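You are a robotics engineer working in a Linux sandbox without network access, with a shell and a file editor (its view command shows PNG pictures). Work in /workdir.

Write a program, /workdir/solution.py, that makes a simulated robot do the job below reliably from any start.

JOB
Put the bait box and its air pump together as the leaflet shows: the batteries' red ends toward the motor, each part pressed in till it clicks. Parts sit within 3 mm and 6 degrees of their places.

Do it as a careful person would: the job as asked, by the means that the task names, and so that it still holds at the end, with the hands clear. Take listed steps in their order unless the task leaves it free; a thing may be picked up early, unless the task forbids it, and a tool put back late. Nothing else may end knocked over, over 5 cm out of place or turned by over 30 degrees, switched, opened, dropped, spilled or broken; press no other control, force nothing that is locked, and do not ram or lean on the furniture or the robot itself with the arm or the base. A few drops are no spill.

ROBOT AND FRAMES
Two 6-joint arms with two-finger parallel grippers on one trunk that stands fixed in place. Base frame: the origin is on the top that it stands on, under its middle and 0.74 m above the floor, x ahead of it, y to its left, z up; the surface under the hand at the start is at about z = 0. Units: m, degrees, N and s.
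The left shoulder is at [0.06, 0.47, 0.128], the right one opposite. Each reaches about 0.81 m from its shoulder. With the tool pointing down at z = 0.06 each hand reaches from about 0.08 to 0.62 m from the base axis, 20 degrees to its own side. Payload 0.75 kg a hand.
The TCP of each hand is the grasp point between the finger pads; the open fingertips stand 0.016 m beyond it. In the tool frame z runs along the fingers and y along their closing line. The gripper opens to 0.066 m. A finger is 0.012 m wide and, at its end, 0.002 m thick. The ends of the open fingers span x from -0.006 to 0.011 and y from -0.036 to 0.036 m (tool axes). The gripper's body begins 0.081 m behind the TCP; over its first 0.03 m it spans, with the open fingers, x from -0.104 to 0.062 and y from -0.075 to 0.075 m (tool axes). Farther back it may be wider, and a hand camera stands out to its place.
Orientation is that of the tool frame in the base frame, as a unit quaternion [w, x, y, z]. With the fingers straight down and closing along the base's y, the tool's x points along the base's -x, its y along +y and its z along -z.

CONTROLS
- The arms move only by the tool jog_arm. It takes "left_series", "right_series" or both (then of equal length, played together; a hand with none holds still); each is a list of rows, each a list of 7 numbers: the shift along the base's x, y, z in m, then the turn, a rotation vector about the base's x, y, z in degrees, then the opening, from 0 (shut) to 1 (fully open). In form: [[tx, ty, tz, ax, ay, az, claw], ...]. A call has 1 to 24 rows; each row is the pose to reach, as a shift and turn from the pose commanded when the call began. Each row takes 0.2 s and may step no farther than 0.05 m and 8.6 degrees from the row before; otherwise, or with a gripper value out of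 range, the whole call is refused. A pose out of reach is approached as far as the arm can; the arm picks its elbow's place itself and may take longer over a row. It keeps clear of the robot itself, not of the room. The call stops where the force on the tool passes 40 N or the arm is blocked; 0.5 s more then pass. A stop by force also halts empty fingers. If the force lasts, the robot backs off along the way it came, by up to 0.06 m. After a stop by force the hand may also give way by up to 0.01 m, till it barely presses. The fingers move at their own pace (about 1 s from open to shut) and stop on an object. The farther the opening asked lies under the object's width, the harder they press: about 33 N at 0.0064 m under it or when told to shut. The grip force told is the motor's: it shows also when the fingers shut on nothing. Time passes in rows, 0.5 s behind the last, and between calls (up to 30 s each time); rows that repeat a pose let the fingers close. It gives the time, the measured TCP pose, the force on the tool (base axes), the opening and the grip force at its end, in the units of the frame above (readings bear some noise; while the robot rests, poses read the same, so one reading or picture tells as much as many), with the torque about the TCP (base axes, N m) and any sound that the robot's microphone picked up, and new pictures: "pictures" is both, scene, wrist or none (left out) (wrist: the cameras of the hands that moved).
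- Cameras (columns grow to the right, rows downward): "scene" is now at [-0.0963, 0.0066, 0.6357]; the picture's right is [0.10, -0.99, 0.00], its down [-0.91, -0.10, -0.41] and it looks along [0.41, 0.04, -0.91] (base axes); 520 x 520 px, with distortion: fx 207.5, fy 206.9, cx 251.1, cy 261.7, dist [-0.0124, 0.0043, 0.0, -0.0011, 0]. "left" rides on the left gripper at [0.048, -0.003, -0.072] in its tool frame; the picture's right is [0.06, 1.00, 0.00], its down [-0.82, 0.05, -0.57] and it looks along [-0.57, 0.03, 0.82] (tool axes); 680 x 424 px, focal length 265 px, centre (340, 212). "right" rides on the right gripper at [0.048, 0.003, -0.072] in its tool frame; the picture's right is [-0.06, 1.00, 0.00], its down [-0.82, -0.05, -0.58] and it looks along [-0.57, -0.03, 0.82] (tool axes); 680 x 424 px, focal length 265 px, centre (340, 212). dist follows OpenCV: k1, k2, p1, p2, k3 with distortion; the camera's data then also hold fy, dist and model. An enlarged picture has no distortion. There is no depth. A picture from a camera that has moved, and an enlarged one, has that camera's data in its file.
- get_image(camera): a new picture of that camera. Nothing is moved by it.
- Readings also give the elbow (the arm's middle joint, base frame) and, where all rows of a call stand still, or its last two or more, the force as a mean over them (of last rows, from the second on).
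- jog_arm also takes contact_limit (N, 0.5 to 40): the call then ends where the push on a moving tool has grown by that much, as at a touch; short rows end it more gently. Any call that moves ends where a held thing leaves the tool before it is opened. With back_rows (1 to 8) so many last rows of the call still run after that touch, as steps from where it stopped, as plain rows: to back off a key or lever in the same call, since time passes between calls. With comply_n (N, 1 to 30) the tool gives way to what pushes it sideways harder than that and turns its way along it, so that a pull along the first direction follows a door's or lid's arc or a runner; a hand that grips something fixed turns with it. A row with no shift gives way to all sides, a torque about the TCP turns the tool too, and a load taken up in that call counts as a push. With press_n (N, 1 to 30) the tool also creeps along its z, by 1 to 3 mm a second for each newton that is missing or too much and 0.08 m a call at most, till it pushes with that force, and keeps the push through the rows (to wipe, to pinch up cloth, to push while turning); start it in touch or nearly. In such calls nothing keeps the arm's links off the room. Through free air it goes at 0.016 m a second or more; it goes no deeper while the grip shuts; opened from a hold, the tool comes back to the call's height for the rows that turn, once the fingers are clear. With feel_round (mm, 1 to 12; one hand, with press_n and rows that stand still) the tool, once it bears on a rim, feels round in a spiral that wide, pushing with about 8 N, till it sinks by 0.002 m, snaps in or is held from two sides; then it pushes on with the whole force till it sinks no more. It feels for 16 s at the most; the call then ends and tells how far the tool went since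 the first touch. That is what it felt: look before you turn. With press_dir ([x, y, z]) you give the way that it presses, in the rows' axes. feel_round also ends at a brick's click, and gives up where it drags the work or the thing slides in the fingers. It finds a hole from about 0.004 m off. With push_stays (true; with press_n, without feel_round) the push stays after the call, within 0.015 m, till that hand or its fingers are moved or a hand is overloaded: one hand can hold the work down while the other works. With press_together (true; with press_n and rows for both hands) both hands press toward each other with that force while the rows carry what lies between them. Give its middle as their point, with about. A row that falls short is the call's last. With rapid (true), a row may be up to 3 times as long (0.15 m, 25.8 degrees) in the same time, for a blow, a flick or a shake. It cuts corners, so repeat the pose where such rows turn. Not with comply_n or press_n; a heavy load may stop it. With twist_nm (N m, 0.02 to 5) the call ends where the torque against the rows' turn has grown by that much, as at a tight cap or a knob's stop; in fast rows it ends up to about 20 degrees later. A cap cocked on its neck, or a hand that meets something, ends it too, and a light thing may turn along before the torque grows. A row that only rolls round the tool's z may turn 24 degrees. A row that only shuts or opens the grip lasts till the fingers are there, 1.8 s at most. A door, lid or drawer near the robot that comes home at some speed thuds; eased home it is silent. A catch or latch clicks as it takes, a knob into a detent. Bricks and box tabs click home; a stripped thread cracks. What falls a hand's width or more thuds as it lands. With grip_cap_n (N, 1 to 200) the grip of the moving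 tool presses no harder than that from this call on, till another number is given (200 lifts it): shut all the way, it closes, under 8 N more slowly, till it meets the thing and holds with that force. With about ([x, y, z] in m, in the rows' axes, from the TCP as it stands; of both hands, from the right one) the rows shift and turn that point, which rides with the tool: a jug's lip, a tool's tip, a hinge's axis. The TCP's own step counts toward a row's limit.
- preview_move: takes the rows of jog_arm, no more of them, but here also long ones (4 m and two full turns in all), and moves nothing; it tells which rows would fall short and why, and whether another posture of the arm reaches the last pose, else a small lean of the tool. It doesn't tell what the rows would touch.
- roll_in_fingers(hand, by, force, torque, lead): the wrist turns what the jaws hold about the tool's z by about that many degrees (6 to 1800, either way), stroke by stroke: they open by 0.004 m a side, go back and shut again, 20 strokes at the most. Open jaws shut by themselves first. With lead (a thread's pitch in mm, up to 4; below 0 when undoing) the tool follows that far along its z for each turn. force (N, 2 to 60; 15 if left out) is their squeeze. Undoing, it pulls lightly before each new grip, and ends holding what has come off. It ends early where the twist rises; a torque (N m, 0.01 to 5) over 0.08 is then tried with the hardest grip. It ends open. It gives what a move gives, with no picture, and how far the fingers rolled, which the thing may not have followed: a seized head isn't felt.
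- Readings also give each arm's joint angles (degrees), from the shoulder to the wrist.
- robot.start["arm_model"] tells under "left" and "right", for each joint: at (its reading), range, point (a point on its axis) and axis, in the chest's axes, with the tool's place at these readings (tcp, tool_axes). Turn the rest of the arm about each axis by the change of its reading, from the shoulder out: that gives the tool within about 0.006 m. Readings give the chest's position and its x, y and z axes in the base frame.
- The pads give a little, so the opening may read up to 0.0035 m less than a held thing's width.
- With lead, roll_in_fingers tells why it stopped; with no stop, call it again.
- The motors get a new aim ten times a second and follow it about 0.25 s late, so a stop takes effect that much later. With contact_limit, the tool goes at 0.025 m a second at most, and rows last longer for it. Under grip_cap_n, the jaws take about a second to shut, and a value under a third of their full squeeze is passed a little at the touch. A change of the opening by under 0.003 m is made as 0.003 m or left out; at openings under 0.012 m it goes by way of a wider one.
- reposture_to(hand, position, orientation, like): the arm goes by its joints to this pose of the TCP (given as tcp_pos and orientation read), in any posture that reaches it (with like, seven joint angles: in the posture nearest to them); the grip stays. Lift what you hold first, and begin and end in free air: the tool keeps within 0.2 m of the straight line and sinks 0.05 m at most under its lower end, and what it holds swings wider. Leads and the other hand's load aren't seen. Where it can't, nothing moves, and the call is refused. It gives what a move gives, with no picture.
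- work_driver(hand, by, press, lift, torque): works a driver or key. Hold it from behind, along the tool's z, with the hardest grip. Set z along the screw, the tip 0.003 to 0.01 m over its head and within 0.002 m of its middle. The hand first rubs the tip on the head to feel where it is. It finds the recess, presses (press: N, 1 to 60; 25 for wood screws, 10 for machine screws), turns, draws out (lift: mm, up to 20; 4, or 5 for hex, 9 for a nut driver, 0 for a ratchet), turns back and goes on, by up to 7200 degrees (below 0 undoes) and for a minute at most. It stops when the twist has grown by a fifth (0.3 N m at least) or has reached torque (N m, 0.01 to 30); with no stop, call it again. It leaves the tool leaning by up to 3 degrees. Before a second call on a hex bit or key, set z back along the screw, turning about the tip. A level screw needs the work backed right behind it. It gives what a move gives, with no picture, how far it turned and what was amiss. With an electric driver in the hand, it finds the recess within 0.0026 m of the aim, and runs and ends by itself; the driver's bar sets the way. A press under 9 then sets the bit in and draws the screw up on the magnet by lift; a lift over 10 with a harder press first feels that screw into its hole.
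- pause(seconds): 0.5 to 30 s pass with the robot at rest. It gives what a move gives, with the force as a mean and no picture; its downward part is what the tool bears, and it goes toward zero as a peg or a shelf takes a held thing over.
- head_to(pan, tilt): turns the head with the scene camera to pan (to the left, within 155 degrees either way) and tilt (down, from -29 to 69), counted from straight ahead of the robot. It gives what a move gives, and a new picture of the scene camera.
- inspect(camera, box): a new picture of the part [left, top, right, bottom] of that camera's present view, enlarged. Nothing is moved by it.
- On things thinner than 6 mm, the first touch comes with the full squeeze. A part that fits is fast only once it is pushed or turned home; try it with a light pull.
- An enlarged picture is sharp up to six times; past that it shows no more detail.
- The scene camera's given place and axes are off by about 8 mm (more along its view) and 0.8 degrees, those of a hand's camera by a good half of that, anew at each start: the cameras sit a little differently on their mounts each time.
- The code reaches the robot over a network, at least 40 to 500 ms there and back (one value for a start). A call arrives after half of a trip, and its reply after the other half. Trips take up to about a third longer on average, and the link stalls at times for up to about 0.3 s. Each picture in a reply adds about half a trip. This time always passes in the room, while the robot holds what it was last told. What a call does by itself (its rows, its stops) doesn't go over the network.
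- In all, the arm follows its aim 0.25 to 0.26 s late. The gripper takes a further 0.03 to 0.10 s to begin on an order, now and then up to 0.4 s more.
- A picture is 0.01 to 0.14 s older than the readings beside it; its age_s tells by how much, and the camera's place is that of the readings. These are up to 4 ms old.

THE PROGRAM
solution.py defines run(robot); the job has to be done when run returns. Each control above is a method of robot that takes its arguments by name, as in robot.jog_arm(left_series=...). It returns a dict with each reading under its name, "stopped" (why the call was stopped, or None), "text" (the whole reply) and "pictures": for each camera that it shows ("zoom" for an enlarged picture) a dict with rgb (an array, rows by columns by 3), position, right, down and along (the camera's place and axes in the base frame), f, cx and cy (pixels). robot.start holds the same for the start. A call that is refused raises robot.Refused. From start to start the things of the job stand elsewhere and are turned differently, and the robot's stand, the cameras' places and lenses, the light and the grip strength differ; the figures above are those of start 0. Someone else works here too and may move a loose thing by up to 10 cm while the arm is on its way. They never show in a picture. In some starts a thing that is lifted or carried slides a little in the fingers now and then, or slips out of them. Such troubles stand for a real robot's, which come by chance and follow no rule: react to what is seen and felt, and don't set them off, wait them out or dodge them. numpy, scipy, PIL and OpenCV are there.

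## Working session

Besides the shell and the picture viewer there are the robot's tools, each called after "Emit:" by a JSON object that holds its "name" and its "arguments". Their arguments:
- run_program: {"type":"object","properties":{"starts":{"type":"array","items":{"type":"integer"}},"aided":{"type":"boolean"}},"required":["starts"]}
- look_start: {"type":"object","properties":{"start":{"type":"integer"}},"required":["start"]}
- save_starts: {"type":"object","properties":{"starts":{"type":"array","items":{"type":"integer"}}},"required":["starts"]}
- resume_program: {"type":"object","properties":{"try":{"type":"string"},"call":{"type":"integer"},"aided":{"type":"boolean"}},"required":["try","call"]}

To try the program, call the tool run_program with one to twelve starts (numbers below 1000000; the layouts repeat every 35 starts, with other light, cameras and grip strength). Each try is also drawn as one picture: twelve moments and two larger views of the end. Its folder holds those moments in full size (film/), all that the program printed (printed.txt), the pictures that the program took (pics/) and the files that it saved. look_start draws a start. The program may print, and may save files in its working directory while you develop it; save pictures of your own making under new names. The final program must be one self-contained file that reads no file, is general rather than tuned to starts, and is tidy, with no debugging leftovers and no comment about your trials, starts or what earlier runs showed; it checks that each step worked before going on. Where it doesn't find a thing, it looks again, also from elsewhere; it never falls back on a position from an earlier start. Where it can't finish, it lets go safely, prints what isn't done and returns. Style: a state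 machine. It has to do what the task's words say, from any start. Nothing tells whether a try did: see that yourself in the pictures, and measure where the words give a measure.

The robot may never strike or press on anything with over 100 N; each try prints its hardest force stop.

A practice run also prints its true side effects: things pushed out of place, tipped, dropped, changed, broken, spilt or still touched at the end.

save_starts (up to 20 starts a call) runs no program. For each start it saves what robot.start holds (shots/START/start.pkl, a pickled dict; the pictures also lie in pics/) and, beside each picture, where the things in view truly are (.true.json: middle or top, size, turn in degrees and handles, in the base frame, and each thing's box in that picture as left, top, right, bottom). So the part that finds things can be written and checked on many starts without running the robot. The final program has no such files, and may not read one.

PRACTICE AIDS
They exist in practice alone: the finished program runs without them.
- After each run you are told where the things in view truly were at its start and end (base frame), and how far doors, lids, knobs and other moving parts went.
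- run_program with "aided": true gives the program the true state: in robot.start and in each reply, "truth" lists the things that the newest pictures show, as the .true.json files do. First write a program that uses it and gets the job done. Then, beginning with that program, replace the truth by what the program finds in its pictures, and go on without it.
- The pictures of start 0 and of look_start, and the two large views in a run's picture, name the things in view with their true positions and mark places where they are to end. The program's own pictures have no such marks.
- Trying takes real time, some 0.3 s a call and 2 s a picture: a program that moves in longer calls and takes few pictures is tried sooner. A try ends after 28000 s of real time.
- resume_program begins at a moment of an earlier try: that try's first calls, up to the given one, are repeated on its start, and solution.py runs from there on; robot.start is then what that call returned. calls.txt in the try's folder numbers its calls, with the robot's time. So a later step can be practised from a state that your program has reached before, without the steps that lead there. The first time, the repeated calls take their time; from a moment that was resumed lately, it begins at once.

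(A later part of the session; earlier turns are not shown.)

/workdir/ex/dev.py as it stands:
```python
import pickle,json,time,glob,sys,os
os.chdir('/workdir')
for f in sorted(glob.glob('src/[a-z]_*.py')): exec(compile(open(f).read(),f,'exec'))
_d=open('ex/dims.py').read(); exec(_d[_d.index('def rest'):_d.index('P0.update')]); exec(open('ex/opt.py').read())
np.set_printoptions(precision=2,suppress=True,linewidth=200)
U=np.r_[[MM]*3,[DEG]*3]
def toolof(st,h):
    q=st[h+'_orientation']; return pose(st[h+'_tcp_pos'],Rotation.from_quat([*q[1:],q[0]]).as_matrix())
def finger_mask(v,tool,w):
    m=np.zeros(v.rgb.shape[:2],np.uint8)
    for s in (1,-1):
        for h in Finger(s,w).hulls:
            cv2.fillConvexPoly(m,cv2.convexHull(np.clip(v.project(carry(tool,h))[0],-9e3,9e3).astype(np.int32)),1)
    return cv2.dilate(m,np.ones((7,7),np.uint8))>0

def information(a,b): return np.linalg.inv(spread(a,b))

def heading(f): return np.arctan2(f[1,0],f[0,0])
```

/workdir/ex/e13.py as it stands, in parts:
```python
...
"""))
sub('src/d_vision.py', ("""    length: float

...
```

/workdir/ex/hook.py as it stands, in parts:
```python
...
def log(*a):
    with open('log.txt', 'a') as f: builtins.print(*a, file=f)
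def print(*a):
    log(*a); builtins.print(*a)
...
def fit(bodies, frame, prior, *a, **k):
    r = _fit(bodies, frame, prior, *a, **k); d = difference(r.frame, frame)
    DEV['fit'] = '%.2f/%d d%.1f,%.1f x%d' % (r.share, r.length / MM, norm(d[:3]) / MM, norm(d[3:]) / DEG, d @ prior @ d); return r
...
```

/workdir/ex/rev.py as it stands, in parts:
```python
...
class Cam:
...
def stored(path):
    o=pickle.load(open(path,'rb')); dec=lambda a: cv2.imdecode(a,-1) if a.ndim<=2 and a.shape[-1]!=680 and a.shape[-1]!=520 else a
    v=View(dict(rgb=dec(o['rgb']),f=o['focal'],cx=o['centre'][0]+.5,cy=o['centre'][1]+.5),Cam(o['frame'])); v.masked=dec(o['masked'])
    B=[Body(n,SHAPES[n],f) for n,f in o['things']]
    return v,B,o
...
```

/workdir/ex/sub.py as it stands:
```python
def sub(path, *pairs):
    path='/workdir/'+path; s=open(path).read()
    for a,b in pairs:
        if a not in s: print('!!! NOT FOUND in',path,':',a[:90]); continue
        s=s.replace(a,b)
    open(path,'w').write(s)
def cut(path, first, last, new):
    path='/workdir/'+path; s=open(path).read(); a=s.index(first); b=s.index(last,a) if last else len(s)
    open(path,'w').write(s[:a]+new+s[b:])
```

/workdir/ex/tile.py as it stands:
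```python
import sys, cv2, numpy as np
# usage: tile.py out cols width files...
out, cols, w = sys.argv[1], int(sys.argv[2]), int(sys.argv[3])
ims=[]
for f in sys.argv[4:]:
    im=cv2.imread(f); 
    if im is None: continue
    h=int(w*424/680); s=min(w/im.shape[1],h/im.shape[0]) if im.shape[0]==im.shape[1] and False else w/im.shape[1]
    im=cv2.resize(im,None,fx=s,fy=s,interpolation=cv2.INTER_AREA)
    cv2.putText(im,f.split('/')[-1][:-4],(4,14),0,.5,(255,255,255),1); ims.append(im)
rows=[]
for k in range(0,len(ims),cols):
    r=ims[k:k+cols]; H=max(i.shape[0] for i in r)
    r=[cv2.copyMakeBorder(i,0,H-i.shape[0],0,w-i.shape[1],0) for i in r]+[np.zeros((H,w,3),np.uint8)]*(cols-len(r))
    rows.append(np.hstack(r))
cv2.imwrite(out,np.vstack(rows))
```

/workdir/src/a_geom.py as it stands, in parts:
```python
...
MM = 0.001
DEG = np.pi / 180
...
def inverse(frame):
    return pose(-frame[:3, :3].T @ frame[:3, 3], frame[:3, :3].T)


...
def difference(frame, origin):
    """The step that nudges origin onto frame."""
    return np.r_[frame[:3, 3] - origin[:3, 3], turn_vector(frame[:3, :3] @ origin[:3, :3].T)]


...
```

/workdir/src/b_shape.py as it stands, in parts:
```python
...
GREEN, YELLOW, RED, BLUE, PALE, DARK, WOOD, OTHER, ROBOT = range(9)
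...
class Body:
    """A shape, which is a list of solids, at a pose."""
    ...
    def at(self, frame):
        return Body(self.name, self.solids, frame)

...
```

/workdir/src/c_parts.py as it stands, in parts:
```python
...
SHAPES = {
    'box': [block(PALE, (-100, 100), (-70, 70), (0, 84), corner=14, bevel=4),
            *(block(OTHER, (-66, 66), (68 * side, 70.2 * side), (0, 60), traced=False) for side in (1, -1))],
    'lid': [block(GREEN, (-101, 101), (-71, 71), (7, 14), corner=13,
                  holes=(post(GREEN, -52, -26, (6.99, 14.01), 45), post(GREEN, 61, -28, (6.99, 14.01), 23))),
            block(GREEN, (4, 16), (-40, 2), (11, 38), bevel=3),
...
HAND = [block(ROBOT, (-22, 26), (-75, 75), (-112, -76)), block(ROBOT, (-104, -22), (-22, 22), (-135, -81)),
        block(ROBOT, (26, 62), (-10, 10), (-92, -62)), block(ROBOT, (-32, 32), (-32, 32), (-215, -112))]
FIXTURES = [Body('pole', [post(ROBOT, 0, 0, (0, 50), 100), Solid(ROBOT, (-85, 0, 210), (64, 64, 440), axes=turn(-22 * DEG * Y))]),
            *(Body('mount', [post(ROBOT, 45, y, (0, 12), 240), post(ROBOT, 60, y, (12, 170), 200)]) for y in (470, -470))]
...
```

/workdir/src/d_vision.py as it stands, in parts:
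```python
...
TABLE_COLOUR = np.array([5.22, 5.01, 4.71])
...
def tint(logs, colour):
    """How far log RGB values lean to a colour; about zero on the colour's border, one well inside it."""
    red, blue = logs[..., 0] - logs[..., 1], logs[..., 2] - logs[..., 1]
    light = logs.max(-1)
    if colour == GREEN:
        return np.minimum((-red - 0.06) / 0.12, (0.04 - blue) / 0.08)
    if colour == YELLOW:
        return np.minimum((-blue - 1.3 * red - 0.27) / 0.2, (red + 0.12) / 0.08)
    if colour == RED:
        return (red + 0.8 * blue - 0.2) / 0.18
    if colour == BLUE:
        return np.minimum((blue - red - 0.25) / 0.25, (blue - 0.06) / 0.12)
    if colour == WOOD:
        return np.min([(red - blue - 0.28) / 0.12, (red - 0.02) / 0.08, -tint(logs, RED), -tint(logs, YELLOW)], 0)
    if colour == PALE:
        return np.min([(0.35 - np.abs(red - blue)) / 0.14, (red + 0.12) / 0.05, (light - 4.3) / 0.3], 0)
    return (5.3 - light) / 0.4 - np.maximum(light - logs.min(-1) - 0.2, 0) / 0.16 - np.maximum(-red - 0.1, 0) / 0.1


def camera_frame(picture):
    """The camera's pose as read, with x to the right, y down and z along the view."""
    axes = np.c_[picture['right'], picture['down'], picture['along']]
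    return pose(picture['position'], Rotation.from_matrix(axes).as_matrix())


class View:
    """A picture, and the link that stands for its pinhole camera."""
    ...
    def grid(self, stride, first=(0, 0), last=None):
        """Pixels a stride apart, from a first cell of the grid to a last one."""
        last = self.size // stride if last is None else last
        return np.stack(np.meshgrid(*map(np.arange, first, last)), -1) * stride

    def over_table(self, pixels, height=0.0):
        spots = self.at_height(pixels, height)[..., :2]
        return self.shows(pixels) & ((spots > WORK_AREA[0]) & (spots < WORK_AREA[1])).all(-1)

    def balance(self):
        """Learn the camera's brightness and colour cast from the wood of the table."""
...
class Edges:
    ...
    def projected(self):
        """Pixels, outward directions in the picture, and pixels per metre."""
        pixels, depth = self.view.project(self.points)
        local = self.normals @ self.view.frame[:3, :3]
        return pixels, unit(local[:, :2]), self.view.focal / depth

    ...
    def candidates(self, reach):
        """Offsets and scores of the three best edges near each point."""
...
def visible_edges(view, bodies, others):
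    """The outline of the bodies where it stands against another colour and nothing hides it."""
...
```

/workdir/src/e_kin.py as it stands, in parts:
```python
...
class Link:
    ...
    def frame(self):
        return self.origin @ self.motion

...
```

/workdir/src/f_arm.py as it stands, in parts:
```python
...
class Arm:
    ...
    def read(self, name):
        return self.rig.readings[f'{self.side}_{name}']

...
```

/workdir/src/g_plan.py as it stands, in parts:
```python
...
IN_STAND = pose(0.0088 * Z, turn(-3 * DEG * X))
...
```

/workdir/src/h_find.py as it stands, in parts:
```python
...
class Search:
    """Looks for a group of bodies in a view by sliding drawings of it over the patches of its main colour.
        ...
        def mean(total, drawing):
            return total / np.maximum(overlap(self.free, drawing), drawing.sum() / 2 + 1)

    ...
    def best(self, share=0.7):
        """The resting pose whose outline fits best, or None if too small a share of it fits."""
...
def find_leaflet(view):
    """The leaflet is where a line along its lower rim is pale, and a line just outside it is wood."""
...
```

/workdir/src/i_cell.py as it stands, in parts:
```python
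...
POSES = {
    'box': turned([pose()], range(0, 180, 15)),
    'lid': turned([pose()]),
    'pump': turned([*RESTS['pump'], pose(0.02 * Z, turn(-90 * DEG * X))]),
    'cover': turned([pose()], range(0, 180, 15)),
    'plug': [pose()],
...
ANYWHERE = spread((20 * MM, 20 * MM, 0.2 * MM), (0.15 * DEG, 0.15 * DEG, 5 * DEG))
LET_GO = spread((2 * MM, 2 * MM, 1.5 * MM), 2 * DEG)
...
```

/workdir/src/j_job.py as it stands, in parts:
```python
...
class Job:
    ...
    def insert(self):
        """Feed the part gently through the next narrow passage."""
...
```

View /workdir/v/t1.jpg

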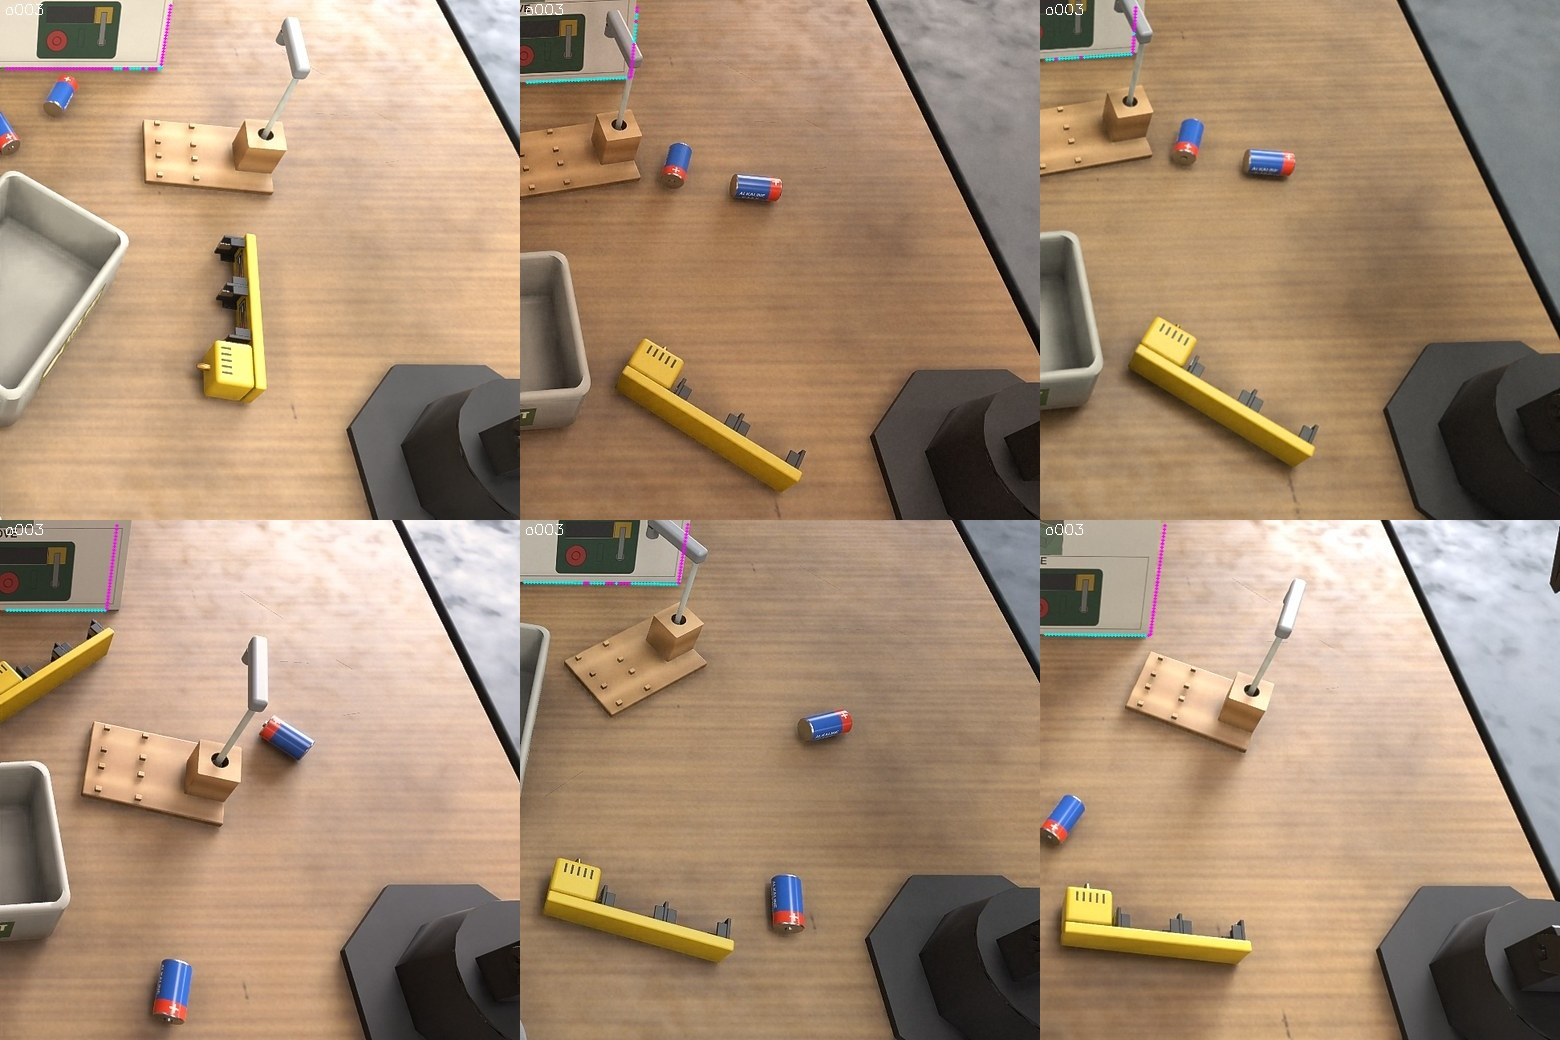

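```bash
cd /workdir && cat > ex/t55.py <<'E'
exec(open('/workdir/ex/rev.py').read())
def casts(run):
    out={}
    files=sorted(glob.glob(run+'/o0[0-2]*.pkl'))
    for f in files:
        v,B,o=stored(f)
        if o['cam'] not in out:
            v.balance(); out[o['cam']]=v.camera.colour_cast
    return out
def load(f,c):
    v,B,o=stored(f); v.logs=v.logs-c[o['cam']]
    v.robot=[]
    return v,B,o
if __name__=='__main__':
  for run in ['runs/024_start92','runs/024_start87','runs/022_start43','runs/023_start80','runs/023_start74','runs/024_start90']:
    c=casts(run); print(run,c['scene'])
    f=sorted(glob.glob(run+'/o*.pkl'))
    v,B,o=load(run+'/o003.pkl',c); v2,B2,o2=load(f[25],c)
    t=[t for t in o['truth'] if t['name']=='air pipe'] if o['truth'] else []
    # sample table near the pipe
    g=v.grid(8).reshape(-1,2); g=g[v.over_table(g)]; L=v.logs[g[:,1],g[:,0]]
    m=L.mean(1); ch=L[:,0]-L[:,2]
    for lo in np.arange(4.8,5.6,0.1):
        k=(m>=lo)&(m<lo+.1)
        if k.sum()>15: print('   mean %.1f n %4d chroma'%(lo,k.sum()), np.percentile(ch[k],[5,25,50,75,95]))
E
python3 ex/t55.py
```

```text
runs/024_start92 [-0.16 -0.19 -0.18]
   mean 4.8 n  187 chroma [-0.03 -0.02 -0.01  0.46  0.62]
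   mean 4.9 n  212 chroma [-0.02  0.13  0.47  0.49  0.53]
   mean 5.0 n  130 chroma [0.14 0.46 0.47 0.49 0.54]
   mean 5.1 n  123 chroma [0.27 0.4  0.43 0.46 0.5 ]
   mean 5.2 n  275 chroma [0.15 0.39 0.41 0.43 0.45]
   mean 5.3 n  877 chroma [0.13 0.31 0.37 0.41 0.45]
   mean 5.4 n  612 chroma [0.2  0.24 0.3  0.38 0.65]
   mean 5.5 n  422 chroma [0.15 0.18 0.21 0.24 0.35]
runs/024_start87 [-0.34 -0.4  -0.4 ]
   mean 4.8 n   82 chroma [-0.04  0.09  0.27  0.49  1.52]
   mean 4.9 n   99 chroma [-0.04  0.09  0.31  0.45  0.72]
   mean 5.0 n  215 chroma [-0.05 -0.04  0.09  0.4   0.53]
   mean 5.1 n  132 chroma [-0.05 -0.04  0.38  0.44  0.49]
   mean 5.2 n  132 chroma [0.09 0.31 0.38 0.41 0.46]
   mean 5.3 n  325 chroma [0.13 0.36 0.38 0.4  0.43]
   mean 5.4 n  469 chroma [0.13 0.3  0.36 0.39 0.42]
   mean 5.5 n  676 chroma [0.22 0.26 0.31 0.36 0.4 ]
runs/022_start43 [0.04 0.03 0.02]
   mean 4.8 n   88 chroma [-0.01  0.13  0.43  0.51  0.79]
   mean 4.9 n  184 chroma [0.11 0.25 0.42 0.5  0.57]
   mean 5.0 n  330 chroma [0.11 0.36 0.41 0.46 0.53]
   mean 5.1 n 1007 chroma [0.32 0.37 0.39 0.41 0.45]
   mean 5.2 n  779 chroma [0.1  0.29 0.38 0.4  0.43]
   mean 5.3 n  342 chroma [0.1  0.22 0.26 0.32 0.5 ]
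   mean 5.4 n  227 chroma [0.08 0.12 0.16 0.21 0.28]
   mean 5.5 n   22 chroma [-0.02 -0.01  0.04  0.06  0.07]
runs/023_start80 [-0.09 -0.09 -0.12]
   mean 4.8 n  194 chroma [0.1  0.43 0.47 0.5  0.53]
   mean 4.9 n  362 chroma [0.27 0.43 0.47 0.49 0.55]
   mean 5.0 n  893 chroma [0.38 0.42 0.44 0.47 0.51]
   mean 5.1 n 1125 chroma [0.39 0.42 0.44 0.46 0.49]
   mean 5.2 n  117 chroma [0.11 0.4  0.43 0.45 0.58]
   mean 5.3 n   56 chroma [0.06 0.11 0.18 0.63 0.79]
   mean 5.4 n   47 chroma [-0.02  0.09  0.59  0.65  0.69]
runs/023_start74 [-0.05 -0.08 -0.12]
   mean 4.8 n   84 chroma [0.05 0.42 0.5  0.53 0.64]
   mean 4.9 n  163 chroma [0.14 0.42 0.47 0.52 0.55]
   mean 5.0 n  621 chroma [0.36 0.42 0.44 0.47 0.52]
   mean 5.1 n  913 chroma [0.31 0.42 0.44 0.46 0.49]
   mean 5.2 n  675 chroma [0.16 0.29 0.33 0.42 0.47]
   mean 5.3 n  364 chroma [0.14 0.2  0.24 0.28 0.61]
   mean 5.4 n  118 chroma [0.12 0.16 0.19 0.21 0.33]
runs/024_start90 [-0.12 -0.13 -0.15]
   mean 4.8 n  149 chroma [0.04 0.38 0.44 0.47 0.68]
   mean 4.9 n  405 chroma [0.36 0.41 0.44 0.47 0.5 ]
   mean 5.0 n  729 chroma [0.34 0.39 0.43 0.46 0.52]
   mean 5.1 n 1284 chroma [0.35 0.4  0.43 0.45 0.49]
   mean 5.2 n  220 chroma [0.11 0.34 0.37 0.5  1.  ]
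   mean 5.3 n   91 chroma [0.08 0.1  0.11 0.49 0.96]
   mean 5.4 n  104 chroma [-0.05  0.09  0.1   0.1   0.11]
```

```bash
cd /workdir && ls runs/024_start87/pics | head -8; ls runs/024_start87/pics | wc -l; du -sh runs; df -h . | tail -1; python3 -c "
import json,glob
f=sorted(glob.glob('runs/024_start87/pics/*.json'))
print(f[:5]); print(open(f[0]).read()[:600])"
```

```text
000_left.json
000_left.png
000_right.json
000_right.png
000_scene.json
000_scene.png
003_scene.json
003_scene.png
352
12G	runs
/dev/vda        252G   14G   68G  18% /
['runs/024_start87/pics/000_left.json', 'runs/024_start87/pics/000_right.json', 'runs/024_start87/pics/000_scene.json', 'runs/024_start87/pics/003_scene.json', 'runs/024_start87/pics/004_zoom.json']
{"position": [0.2532, 0.4683, 0.3965], "right": [-0.0595, 0.9983, 0.0012], "down": [0.8229, 0.0484, 0.5659], "along": [0.565, 0.0347, -0.8244], "f": 265.2, "cx": 340.0, "cy": 212.0, "age_s": 0.028}
```

```bash
cd /workdir && cat > ex/t55.py <<'E'
exec(open('/workdir/ex/rev.py').read())
def picture(f):
    d=json.load(open(f+'.json')); d['rgb']=cv2.imread(f+'.png')[...,::-1].copy(); return d
def overview(run):
    p=picture(sorted(glob.glob(run+'/pics/*_scene.json'))[1][:-5]); v=View(p,Cam(camera_frame(p))); v.balance(); return v
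def casts(run):
    out={'scene':overview(run).camera.colour_cast}
    for f in sorted(glob.glob(run+'/o0[0-2]*.pkl')):
        v,B,o=stored(f)
        if o['cam'] not in out:
            v.balance(); out[o['cam']]=v.camera.colour_cast
    return out
def load(f,c):
    v,B,o=stored(f); v.logs=v.logs-c[o['cam']]
    v.robot=[]
    return v,B,o
E
cat > ex/t56.py <<'E'
exec(open('/workdir/ex/t55.py').read())
ims=[]
for run in ['runs/024_start92','runs/024_start87','runs/022_start43']:
    c=casts(run); print(run,c)
    ims.append(np.hstack([overview(run).rgb]+[stored(run+'/o00%d.pkl'%k)[0].rgb for k in (1,3)]))
    v,B,o=load(run+'/o003.pkl',c)
    g=v.grid(8).reshape(-1,2); g=g[v.over_table(g)]; L=v.logs[g[:,1],g[:,0]]
    m=L.mean(1); ch=L[:,0]-L[:,2]
    for lo in np.arange(4.8,5.8,0.1):
        k=(m>=lo)&(m<lo+.1)
        if k.sum()>15: print('   mean %.1f n %4d chroma'%(lo,k.sum()), np.percentile(ch[k],[5,25,50,75,95]))
cv2.imwrite('v/t1.jpg',np.vstack(ims)[...,::-1])
E
python3 ex/t56.py
```

```text
runs/024_start92 {'scene': array([ 0.03,  0.01, -0.01], dtype=float32), 'left': array([-0.3 , -0.3 , -0.33], dtype=float32), 'right': array([0.18, 0.19, 0.16], dtype=float32)}
   mean 4.8 n  146 chroma [0.09 0.44 0.46 0.48 0.51]
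   mean 4.9 n  111 chroma [0.27 0.39 0.42 0.45 0.48]
   mean 5.0 n  242 chroma [0.13 0.38 0.4  0.41 0.44]
   mean 5.1 n  824 chroma [0.12 0.3  0.36 0.39 0.43]
   mean 5.2 n  662 chroma [0.19 0.24 0.3  0.37 0.43]
   mean 5.3 n  441 chroma [0.14 0.17 0.19 0.23 0.34]
   mean 5.4 n  233 chroma [0.09 0.12 0.14 0.17 0.27]
   mean 5.5 n  117 chroma [-0.04 -0.    0.04  0.06  0.09]
runs/024_start87 {'scene': array([-0.11, -0.17, -0.18], dtype=float32), 'left': array([-0.05, -0.06, -0.01], dtype=float32), 'right': array([ 0.01, -0.01, -0.02], dtype=float32)}
   mean 4.8 n  219 chroma [-0.06 -0.05  0.09  0.39  0.5 ]
   mean 4.9 n  119 chroma [-0.06  0.09  0.38  0.43  0.48]
   mean 5.0 n  162 chroma [0.1  0.34 0.38 0.4  0.45]
   mean 5.1 n  395 chroma [0.13 0.35 0.37 0.39 0.41]
   mean 5.2 n  523 chroma [0.13 0.28 0.33 0.37 0.4 ]
   mean 5.3 n  584 chroma [0.19 0.24 0.27 0.34 0.38]
   mean 5.4 n  472 chroma [0.13 0.17 0.18 0.22 0.36]
   mean 5.5 n  287 chroma [0.09 0.11 0.13 0.15 0.28]
   mean 5.6 n  183 chroma [0.   0.04 0.08 0.09 0.11]
   mean 5.7 n   18 chroma [-0.05 -0.03 -0.01 -0.01  0.  ]
runs/022_start43 {'scene': array([0.23, 0.22, 0.21], dtype=float32), 'left': array([0.14, 0.11, 0.1 ], dtype=float32), 'right': array([0.11, 0.13, 0.15], dtype=float32)}
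   mean 4.8 n  293 chroma [0.11 0.35 0.4  0.46 0.53]
   mean 4.9 n  971 chroma [0.32 0.37 0.39 0.41 0.45]
   mean 5.0 n  840 chroma [0.1  0.3  0.38 0.4  0.43]
   mean 5.1 n  345 chroma [0.09 0.22 0.25 0.31 0.5 ]
   mean 5.2 n  246 chroma [0.08 0.12 0.17 0.21 0.29]
   mean 5.3 n   25 chroma [-0.02 -0.01  0.04  0.05  0.07]
```

View /workdir/v/t1.jpg

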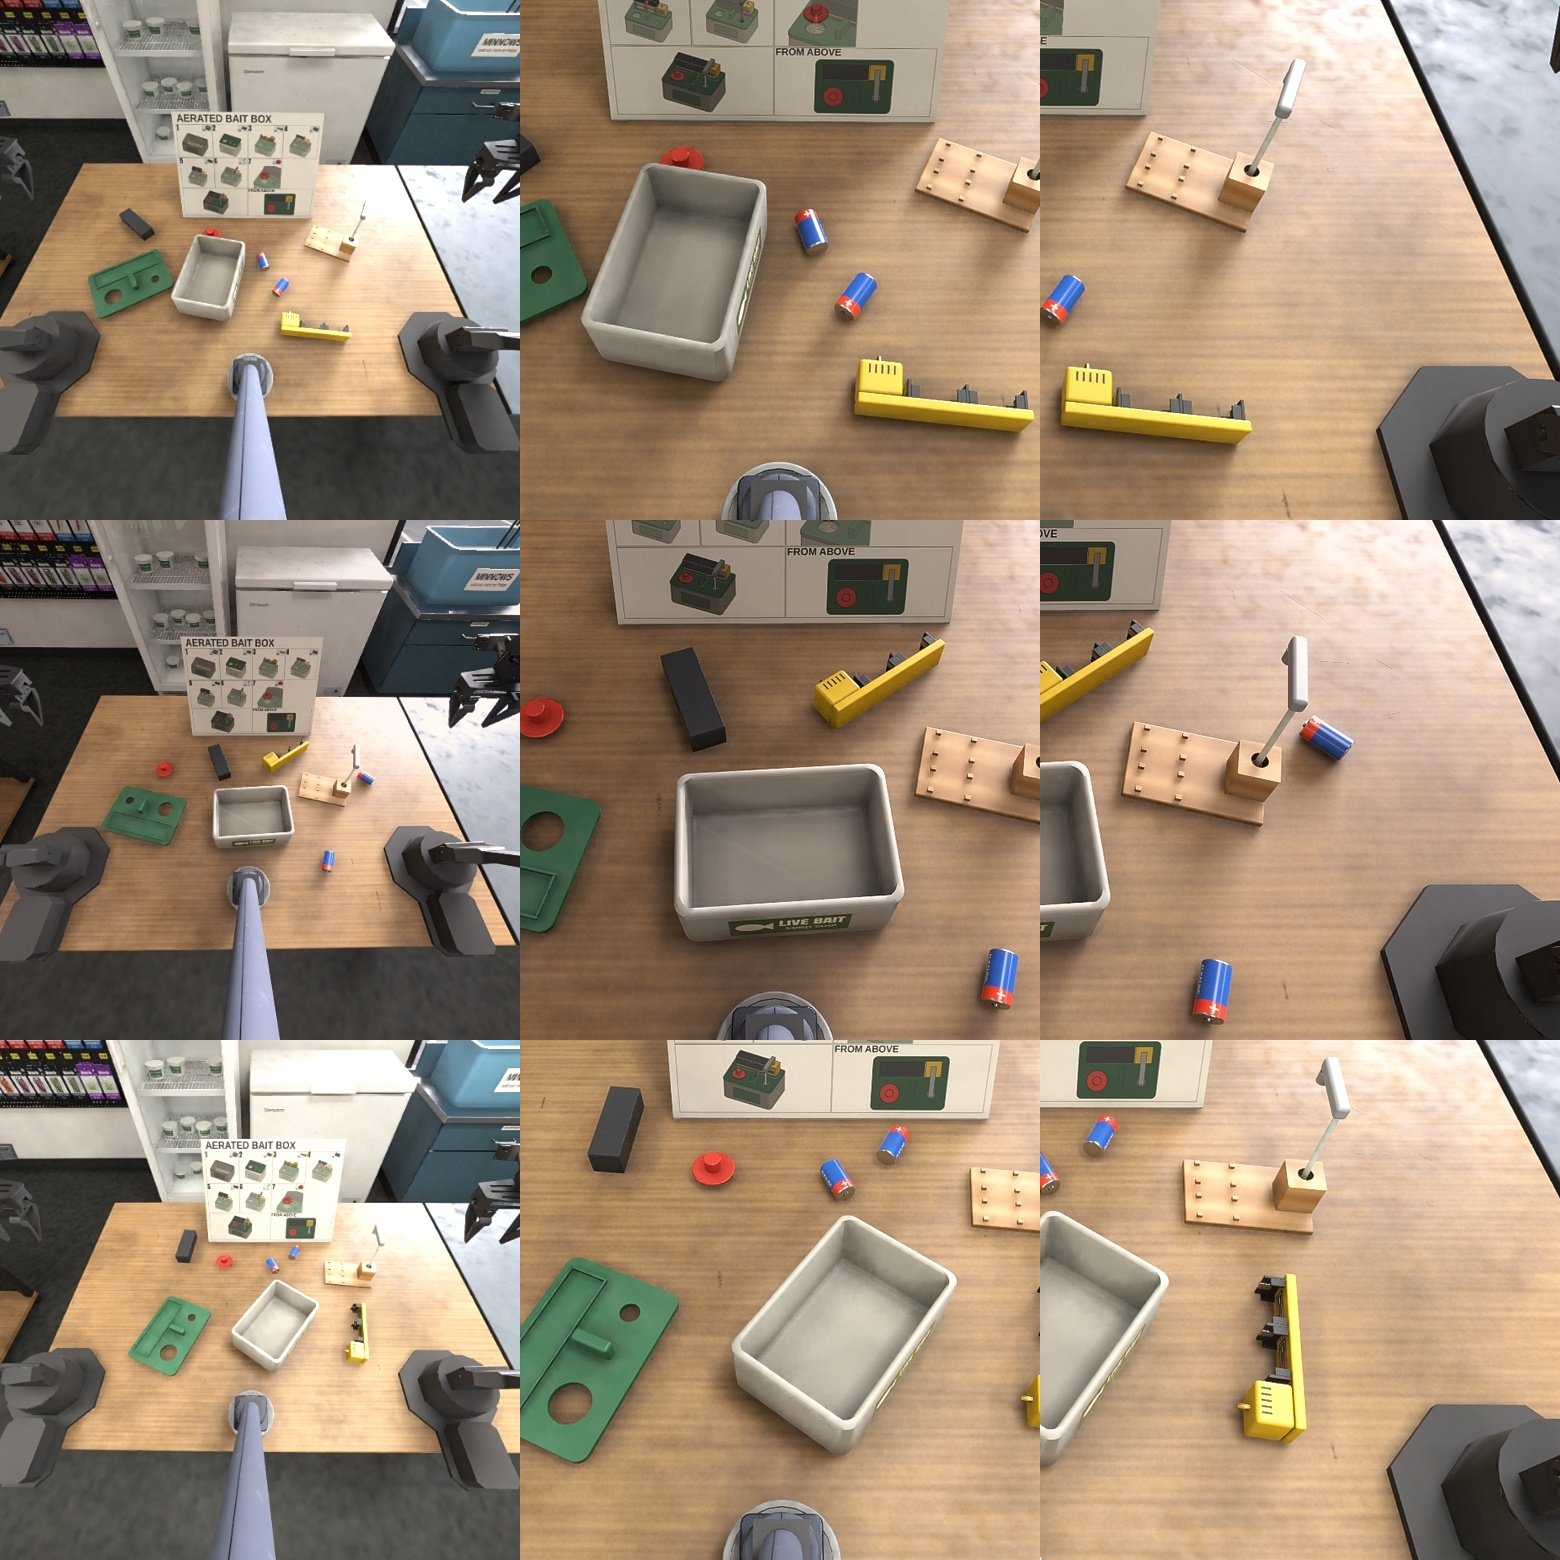

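```bash
cd /workdir && cat > ex/t57.py <<'E'
exec(open('/workdir/ex/t55.py').read())
import re
tint0=tint
def make(k,start,own):
    def t(logs,colour):
        if colour!=PALE or not k: return tint0(logs,colour)
        red, blue = logs[..., 0] - logs[..., 1], logs[..., 2] - logs[..., 1]
        ch=red-blue; gain=np.exp(k*np.maximum(logs.mean(-1)-start,0))
        ch=ch+(gain-1)*np.maximum(ch-own,0)
        return np.min([(0.35 - np.abs(ch)) / 0.14, (red + 0.12) / 0.05, (logs.max(-1) - 4.3) / 0.3], 0)
    return t
VAR=[(0,0,0),(3,5.05,0.0),(4,5.05,0.06),(5,5.0,0.08),(6,5.0,0.1)]
runs=sorted(glob.glob('runs/02[234]_start*'))[int(sys.argv[1])::2]
for run in runs:
    c=casts(run); L=open(run+'/log.txt').read()
    looks={int(m[1]):m[3] for m in re.finditer(r'look (\d+) (\w+):(.*)',L)}
    res={'box':[],'pipe':[]}
    for name,key in (('box','box '),('pipe','pipe ')):
        ks=[k for k,t in looks.items() if key in t]
        if run.endswith('92') and name=='pipe': ks=[k for k in ks if k>=185]
        for k in ks[::max(1,len(ks)//10)]:
            v,B,o=load(run+'/o%03d.pkl'%k,c); b=[x for x in B if x.name==name]
            if not b: continue
            v.robot=[Body('hand',[*HAND],f) for n,f in o['robot'] if n=='hand']
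            e=visible_edges(v,b,[x for x in B if x is not b[0]]+FIXTURES)
            if len(e.points)<10: continue
            row=[]
            for var in VAR:
                tint=make(*var); off,s=e.candidates(4); sc=e.projected()[2]
                row.append(((np.abs(off) < 2.2*np.hypot(.5,.2*MM*sc)[:,None])&(s>.15)).any(1).mean())
            res[name].append(row)
    tint=tint0
    print(run[5:],*[(n,np.mean(r,0).round(2).tolist(),np.min(r,0).round(2).tolist()) for n,r in res.items() if r],flush=True)
E
(OMP_NUM_THREADS=1 python3 ex/t57.py 0 > /tmp/a.txt 2>&1 &) ; OMP_NUM_THREADS=1 python3 ex/t57.py 1 > /tmp/b.txt 2>&1; sleep 3; cat /tmp/a.txt /tmp/b.txt | sort | tr -d "',"
```

```text
022_start36 (box [0.95 0.95 0.95 0.95 0.95] [0.81 0.81 0.81 0.81 0.81]) (pipe [0.8 0.81 0.81 0.81 0.81] [0.0 0.0 0.0 0.0 0.0])
022_start38 (box [0.84 0.84 0.84 0.84 0.84] [0.73 0.73 0.73 0.73 0.73]) (pipe [0.69 0.69 0.69 0.69 0.69] [0.4 0.4 0.4 0.4 0.4])
022_start39 (box [0.92 0.92 0.92 0.92 0.92] [0.79 0.79 0.79 0.79 0.79]) (pipe [0.85 0.85 0.85 0.86 0.86] [0.14 0.14 0.14 0.14 0.14])
022_start40 (box [0.87 0.87 0.87 0.87 0.87] [0.53 0.53 0.53 0.53 0.53]) (pipe [0.86 0.88 0.88 0.85 0.84] [0.75 0.76 0.76 0.67 0.63])
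022_start43 (box [0.8 0.81 0.81 0.81 0.81] [0.41 0.41 0.41 0.41 0.41]) (pipe [0.82 0.91 0.91 0.89 0.88] [0.62 0.67 0.67 0.42 0.33])
022_start45 (box [0.88 0.88 0.88 0.88 0.88] [0.01 0.01 0.01 0.01 0.01]) (pipe [0.9 0.91 0.91 0.9 0.9] [0.76 0.76 0.76 0.76 0.76])
022_start47 (box [0.86 0.86 0.86 0.86 0.86] [0.28 0.28 0.28 0.28 0.28]) (pipe [0.81 0.87 0.86 0.86 0.86] [0.0 0.17 0.12 0.08 0.08])
022_start48 (box [0.93 0.93 0.93 0.93 0.93] [0.67 0.67 0.67 0.67 0.67]) (pipe [0.62 0.62 0.62 0.62 0.62] [0.0 0.0 0.0 0.0 0.0])
023_start70 (box [0.64 0.64 0.64 0.64 0.64] [0.18 0.18 0.18 0.18 0.18]) (pipe [0.78 0.8 0.8 0.8 0.8] [0.12 0.12 0.12 0.12 0.12])
023_start71 (box [0.93 0.94 0.94 0.94 0.94] [0.76 0.84 0.84 0.84 0.84]) (pipe [0.88 0.88 0.88 0.88 0.88] [0.63 0.63 0.63 0.63 0.63])
023_start72 (box [0.84 0.84 0.84 0.84 0.84] [0.57 0.57 0.57 0.57 0.57]) (pipe [0.89 0.91 0.91 0.91 0.91] [0.65 0.73 0.73 0.69 0.65])
023_start73 (box [0.79 0.79 0.79 0.79 0.79] [0.44 0.44 0.44 0.44 0.44]) (pipe [0.94 0.94 0.94 0.94 0.94] [0.8 0.8 0.8 0.8 0.8])
023_start74 (box [0.95 0.95 0.95 0.95 0.95] [0.82 0.82 0.82 0.82 0.82]) (pipe [0.63 0.68 0.68 0.68 0.68] [0.0 0.0 0.0 0.0 0.0])
023_start75 (box [0.9 0.9 0.9 0.9 0.9] [0.51 0.51 0.51 0.51 0.51]) (pipe [0.94 0.94 0.94 0.94 0.94] [0.84 0.84 0.84 0.84 0.84])
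023_start76 (box [0.95 0.95 0.95 0.95 0.95] [0.91 0.91 0.91 0.91 0.91]) (pipe [0.95 0.96 0.96 0.96 0.96] [0.88 0.88 0.88 0.88 0.88])
023_start77 (box [0.82 0.82 0.82 0.82 0.82] [0.03 0.03 0.03 0.03 0.03]) (pipe [0.89 0.89 0.89 0.9 0.9] [0.75 0.75 0.75 0.82 0.82])
023_start78 (box [0.75 0.81 0.81 0.81 0.81] [0.05 0.12 0.12 0.12 0.12]) (pipe [0.96 0.96 0.96 0.96 0.96] [0.89 0.89 0.89 0.9 0.9])
023_start79 (box [0.97 0.97 0.97 0.97 0.97] [0.86 0.86 0.86 0.86 0.86]) (pipe [0.93 0.95 0.95 0.95 0.95] [0.7 0.86 0.86 0.86 0.85])
023_start80 (box [0.84 0.84 0.84 0.84 0.84] [0.75 0.75 0.75 0.75 0.75]) (pipe [0.81 0.83 0.83 0.83 0.82] [0.35 0.35 0.35 0.35 0.35])
023_start81 (box [0.93 0.93 0.93 0.93 0.93] [0.65 0.65 0.65 0.65 0.65]) (pipe [0.83 0.85 0.85 0.81 0.81] [0.48 0.63 0.63 0.18 0.14])
024_start82 (box [0.97 0.98 0.98 0.98 0.98] [0.82 0.88 0.88 0.88 0.88]) (pipe [0.86 0.89 0.89 0.88 0.88] [0.62 0.71 0.71 0.71 0.71])
024_start83 (box [0.95 0.95 0.95 0.95 0.95] [0.85 0.85 0.85 0.85 0.85]) (pipe [0.9 0.93 0.93 0.93 0.93] [0.65 0.65 0.65 0.65 0.65])
024_start84 (box [0.91 0.91 0.91 0.91 0.91] [0.59 0.59 0.59 0.59 0.59]) (pipe [0.86 0.86 0.86 0.86 0.86] [0.0 0.0 0.0 0.0 0.0])
024_start85 (box [0.96 0.96 0.96 0.96 0.96] [0.82 0.82 0.82 0.82 0.82]) (pipe [0.9 0.9 0.9 0.9 0.9] [0.6 0.6 0.6 0.6 0.6])
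024_start86 (box [0.82 0.82 0.82 0.82 0.82] [0.04 0.04 0.04 0.04 0.04]) (pipe [0.92 0.92 0.92 0.92 0.93] [0.79 0.79 0.79 0.79 0.79])
024_start87 (box [0.89 0.89 0.89 0.9 0.9] [0.75 0.75 0.75 0.75 0.75]) (pipe [0.76 0.81 0.81 0.8 0.79] [0.0 0.0 0.0 0.0 0.0])
024_start88 (box [0.88 0.88 0.88 0.88 0.88] [0.75 0.75 0.75 0.75 0.75]) (pipe [0.83 0.83 0.83 0.83 0.83] [0.0 0.0 0.0 0.0 0.0])
024_start89 (box [0.93 0.93 0.93 0.93 0.93] [0.43 0.43 0.43 0.43 0.43]) (pipe [0.92 0.94 0.93 0.93 0.93] [0.68 0.84 0.77 0.77 0.75])
024_start90 (box [0.88 0.9 0.9 0.91 0.9] [0.38 0.38 0.38 0.38 0.38]) (pipe [0.9 0.9 0.9 0.9 0.9] [0.6 0.6 0.6 0.6 0.6])
024_start91 (box [0.88 0.88 0.88 0.88 0.88] [0.47 0.47 0.47 0.47 0.47]) (pipe [0.93 0.93 0.93 0.94 0.93] [0.74 0.74 0.74 0.74 0.74])
024_start92 (box [0.94 0.94 0.94 0.94 0.94] [0.55 0.55 0.55 0.55 0.55]) (pipe [0.81 0.81 0.81 0.81 0.81] [0.49 0.49 0.49 0.49 0.49])
024_start93 (box [0.78 0.78 0.78 0.78 0.78] [0.17 0.17 0.17 0.17 0.17]) (pipe [0.96 0.96 0.96 0.96 0.96] [0.91 0.91 0.91 0.91 0.91])
```

```bash
cd /workdir && cat > ex/t58.py <<'E'
exec(open('/workdir/ex/t57.py').read().split('VAR=')[0])
VAR=[(0,0,0),(3,5.05,0.0),(3.5,5.0,0.0),(4,5.0,0.04)]
for run in ['runs/024_start92','runs/024_start87','runs/022_start43','runs/023_start74','runs/022_start47','runs/023_start79','runs/024_start90','runs/023_start80'][int(sys.argv[1])::2]:
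    c=casts(run); v,B,o=load(run+'/o003.pkl',c); _,B2,o2=stored(run+'/o011.pkl')
    others=[b for b in B2 if b.name not in('pipe','stand')]+FIXTURES
    out=[]
    for var in VAR:
        tint=make(*var); t0=time.time()
        group=[Body('pipe',SHAPES['pipe']),Body('stand',SHAPES['stand'],inverse(IN_STAND))]
        f=Search(v,group,POSES['pipe'],others).best()
        if f is None: out.append('none'); continue
        r=fit([group[0].at(f)],f,np.linalg.inv(ANYWHERE+LET_GO),[v],others+[group[1].at(f@group[1].frame)],False)
        out.append('%s y%d %.2f/%d'%((f[:2,3]/MM).round(),heading(f)/DEG,r.share,r.length/MM))
    print(run,out,flush=True)
E
(OMP_NUM_THREADS=1 python3 ex/t58.py 0 > /tmp/a.txt 2>&1 &) ; OMP_NUM_THREADS=1 python3 ex/t58.py 1 > /tmp/b.txt 2>&1; sleep 20; cat /tmp/a.txt /tmp/b.txt | sort | tr -d "'"
```

```text
runs/022_start43 [[ 409. -352.] y-97 0.71/252, [ 409. -352.] y-96 0.94/336, [ 409. -352.] y-96 0.97/344, [ 409. -352.] y-96 0.97/344]
runs/022_start47 [[ 397. -286.] y-72 0.89/328, [ 397. -287.] y-72 0.99/364, [ 398. -287.] y-72 1.00/368, [ 398. -287.] y-72 1.00/368]
runs/023_start74 [[ 395. -299.] y-92 0.89/316, [ 396. -299.] y-93 0.99/352, [ 396. -299.] y-93 0.99/352, [ 396. -299.] y-93 0.99/352]
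runs/023_start79 [[ 375. -284.] y-107 0.91/328, [ 375. -284.] y-107 0.99/356, [ 375. -284.] y-108 0.99/356, [ 375. -284.] y-108 0.99/356]
runs/023_start80 [none, none, none, none]
runs/024_start87 [none, [ 274. -278.] y-103 0.99/360, [ 274. -278.] y-103 0.98/356, [ 274. -278.] y-103 0.99/360]
runs/024_start90 [[ 331. -245.] y-117 0.90/352, [ 331. -245.] y-117 0.90/352, [ 331. -245.] y-117 0.90/352, [ 331. -245.] y-117 0.90/352]
runs/024_start92 [none, [ 358. -282.] y-115 0.93/340, [ 358. -282.] y-115 0.93/344, [ 358. -282.] y-115 0.91/336]
```

```bash
cd /workdir && python3 - <<'E'
import sys; sys.path.insert(0,'ex')
from sub import *
sub('src/d_vision.py',
("""        return np.min([(0.35 - np.abs(red - blue)) / 0.14, (red + 0.12) / 0.05, (light - 4.3) / 0.3], 0)
""","""        # Glare adds white to the wood, so what is left of a bright pixel's hue counts for more.
        warmth = np.maximum((red - blue) * np.exp(3 * np.maximum(logs.mean(-1) - TABLE_COLOUR.mean(), 0)), blue - red)
        return np.min([(0.35 - warmth) / 0.14, (red + 0.12) / 0.05, (light - 4.3) / 0.3], 0)
"""))
E
python3 - <<'E'
import glob,re,collections,numpy as np
D=collections.defaultdict(list)
for f in glob.glob('/workdir/runs/02[0-4]_start*/log.txt'):
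    L=open(f).read().split('\n')
    for a,b in zip(L,L[1:]):
        m=re.match(r'  locate (\w+) \[',a)
        if m:
            k=re.findall(r'(?:NO-)?%s ([0-9.]+)/(\d+)'%(m[1][:4] if m[1]!='box' else '(?:box|lid)'),b)
            if k: D[m[1]].append((float(k[-1][0]),int(k[-1][1]),f.split('/')[-2]))
for n,v in D.items(): print(n,len(v),sorted(v)[:6], 'shortest',sorted(v,key=lambda x:x[1])[:2])
E
cat > ex/t59.py <<'E'
exec(open('/workdir/ex/t55.py').read())
for run in sorted(glob.glob('runs/02[234]_start*'))[int(sys.argv[1])::2]:
    ov=overview(run); c={'scene':ov.camera.colour_cast}
    v,B,o=load(run+'/o001.pkl',c); old=[b for b in B if b.name=='leaflet'][0]
    lf=find_leaflet(ov); _,B2,_=stored(run+'/o004.pkl')
    f=Search(v,[Body('box',SHAPES['box'])],POSES['box'],[old]+FIXTURES).best()
    bx=[b for b in B2 if b.name=='box']
    print(run[5:],'leaflet',(difference(lf,old.frame)/U).round(0)[[0,1,5]],'box',None if f is None else ((f[:2,3]-bx[0].frame[:2,3])/MM).round(0) if bx else 'new',flush=True)
E
(OMP_NUM_THREADS=1 python3 ex/t59.py 0 > /tmp/a.txt 2>&1 &) ; OMP_NUM_THREADS=1 python3 ex/t59.py 1 > /tmp/b.txt 2>&1; sleep 8; cat /tmp/a.txt /tmp/b.txt | sort | tr -d "'"
```

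```text
box 50 [(0.76, 388, '020_start39'), (0.76, 508, '020_start37'), (0.8, 396, '022_start39'), (0.8, 416, '021_start39'), (0.81, 544, '021_start37'), (0.82, 656, '021_start48')] shortest [(0.76, 388, '020_start39'), (0.8, 396, '022_start39')]
lid 57 [(0.84, 757, '023_start74'), (0.86, 668, '020_start41'), (0.9, 810, '023_start76'), (0.91, 824, '023_start80'), (0.92, 818, '022_start36'), (0.93, 822, '023_start71')] shortest [(0.86, 668, '020_start41'), (0.98, 696, '021_start41')]
pump 53 [(0.79, 220, '023_start72'), (0.81, 566, '020_start41'), (0.84, 585, '021_start41'), (0.84, 634, '023_start72'), (0.85, 512, '024_start93'), (0.85, 572, '021_start39')] shortest [(0.79, 220, '023_start72'), (0.85, 512, '024_start93')]
cover 52 [(0.9, 344, '024_start87'), (0.98, 376, '023_start71'), (0.99, 316, '021_start41'), (0.99, 336, '022_start38'), (0.99, 336, '023_start73'), (0.99, 340, '022_start47')] shortest [(0.99, 316, '021_start41'), (1.0, 320, '021_start42')]
plug 53 [(0.68, 116, '022_start39'), (0.87, 216, '021_start39'), (0.89, 195, '023_start77'), (0.9, 216, '023_start74'), (0.9, 224, '020_start39'), (0.92, 228, '022_start39')] shortest [(1.0, 108, '024_start92'), (0.68, 116, '022_start39')]
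battery 116 [(0.7, 132, '021_start37'), (0.72, 136, '024_start86'), (0.72, 136, '024_start93'), (0.72, 176, '024_start87'), (0.76, 152, '023_start81'), (0.78, 100, '020_start37')] shortest [(1.0, 84, '022_start48'), (1.0, 84, '024_start83')]
pipe 57 [(0.65, 164, '022_start48'), (0.67, 140, '024_start92'), (0.71, 168, '022_start48'), (0.71, 252, '022_start43'), (0.74, 172, '022_start48'), (0.76, 180, '022_start48')] shortest [(0.67, 140, '024_start92'), (0.65, 164, '022_start48')]
022_start36 leaflet [-0.  2. -0.] box [-3.  2.]
022_start38 leaflet [ 1. -0. -0.] box [ 9. -0.]
022_start39 leaflet [ 0. -0.  0.] box [-25.   7.]
022_start40 leaflet [ 0. -0.  0.] box [-7.  4.]
022_start43 leaflet [ 0. -0.  0.] box [4. 3.]
022_start45 leaflet [ 0.  1. -0.] box [-4.  1.]
022_start47 leaflet [-1. -1.  0.] box [-5.  2.]
022_start48 leaflet [2. 1. 1.] box [-8. -6.]
023_start70 leaflet [1. 2. 1.] box [-7.  3.]
023_start71 leaflet [ 0. -0.  1.] box [3. 0.]
023_start72 leaflet [ 0.  2. -0.] box [-6. -3.]
023_start73 leaflet [ 0. -0.  0.] box [3. 3.]
023_start74 leaflet [ 5.  3. -0.] box [-4.  9.]
023_start75 leaflet [1. 2. 0.] box [ 6. -4.]
023_start76 leaflet [ 0.  0. -0.] box [-4. -2.]
023_start77 leaflet [ 0. -0. -0.] box [2. 0.]
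023_start78 leaflet [-0.  0. -0.] box [-1. 10.]
023_start79 leaflet [5. 1. 0.] box [ 4. -1.]
023_start80 leaflet [ 2.  0. -0.] box [ 4. -4.]
023_start81 leaflet [ 2. -1.  1.] box [2. 6.]
024_start82 leaflet [1. 1. 0.] box [-1. -3.]
024_start83 leaflet [-0.  0. -0.] box [-7.  2.]
024_start84 leaflet [-0.  2. -0.] box [-3.  9.]
024_start85 leaflet [0. 1. 0.] box [0. 1.]
024_start86 leaflet [4. 0. 0.] box [-1.  3.]
024_start87 leaflet [-0. -0.  0.] box [10.  8.]
024_start88 leaflet [ 3. -1.  0.] box [4. 4.]
024_start89 leaflet [ 2.  3. -1.] box [-6.  4.]
024_start90 leaflet [ 0. -1.  0.] box [-2.  2.]
024_start91 leaflet [ 4. -2.  1.] box [1. 1.]
024_start92 leaflet [ 2. -3.  1.] box [-6.  2.]
024_start93 leaflet [-0. -0.  0.] box [-6.  5.]
```

```bash
cd /workdir && python3 ex/tile.py v/t1.jpg 3 520 runs/022_start39/o004.jpg runs/020_start37/o004.jpg runs/021_start48/o004.jpg && echo ok; sed -n 1,30p runs/022_start39/log.txt | cut -c1-200
```

```text
ok
== SURVEY   call 0 t 0 
  look 1 scene: 
  look 2 scene: 
  look 3 scene: 
  locate box [342  52   0]/[ 0  0 24] 1.0s
  look 4 scene: AGAIN; box 0.80/396 d0.8,0.4 x0
  locate lid [256 293   0]/[  0   0 -97] 1.5s
  look 5 scene: lid 0.97/874 d8.6,1.8 x17
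  locate lid [256 293   0]/[  0   0 -97] 4.9s
  look 6 scene: 
  locate pump [ 247 -174   20]/[ 87 -27 -27] 1.4s
  look 7 scene: pump 0.88/592 d9.1,0.1 x3
  locate cover [476 262   0]/[ 0  0 11] 0.3s
  look 8 scene: cove 1.00/384 d1.6,0.1 x0
  locate plug [611 264   0]/[0 0 0] 0.2s
  look 9 scene: plug 0.92/228 d0.9,0.0 x0
  locate battery [ 386 -104   13]/[   0    0 -106] 0.5s
  look 10 scene: batt 0.93/228 d2.2,0.1 x0
  locate battery False 0.2s
  look 11 scene: 
  locate pipe False 0.3s
  locate battery False 0.4s
  look 12 scene: 
  locate pipe False 0.3s
  locate battery [ 241 -348   13]/[  0   0 131] 0.7s
  look 13 scene: batt 0.90/172 d0.4,0.0 x0
  locate pipe [ 417 -309    8]/[ -2   1 -92] 7.1s
  look 14 scene: pipe 0.94/336 d3.9,1.0 x0
  look 15 left: fing 0.99/179 d4.2,0.3 x1; AGAIN; lid 1.00/592 d0.9,0.2 x0; cove 0.92/188 d0.9,0.1 x0; batt 0.89/100 d1.3,0.3 x0; pipe 0.83/76 d4.0,0.3 x1; box 0.87/240 d2.9,0.5 x23
  look 16 left: fing 0.98/177 d0.1,0.0 x0; box 0.97/528 d2.1,0.5 x2; lid 0.98/252 d1.2,0.2 x2; pump 0.81/516 d2.2,0.2 x2; batt 0.77/144 d0.6,0.4 x0; batt 0.78/144 d0.7,0.2 x1; pipe 0.92/96 d0.4,0.1 x0
```

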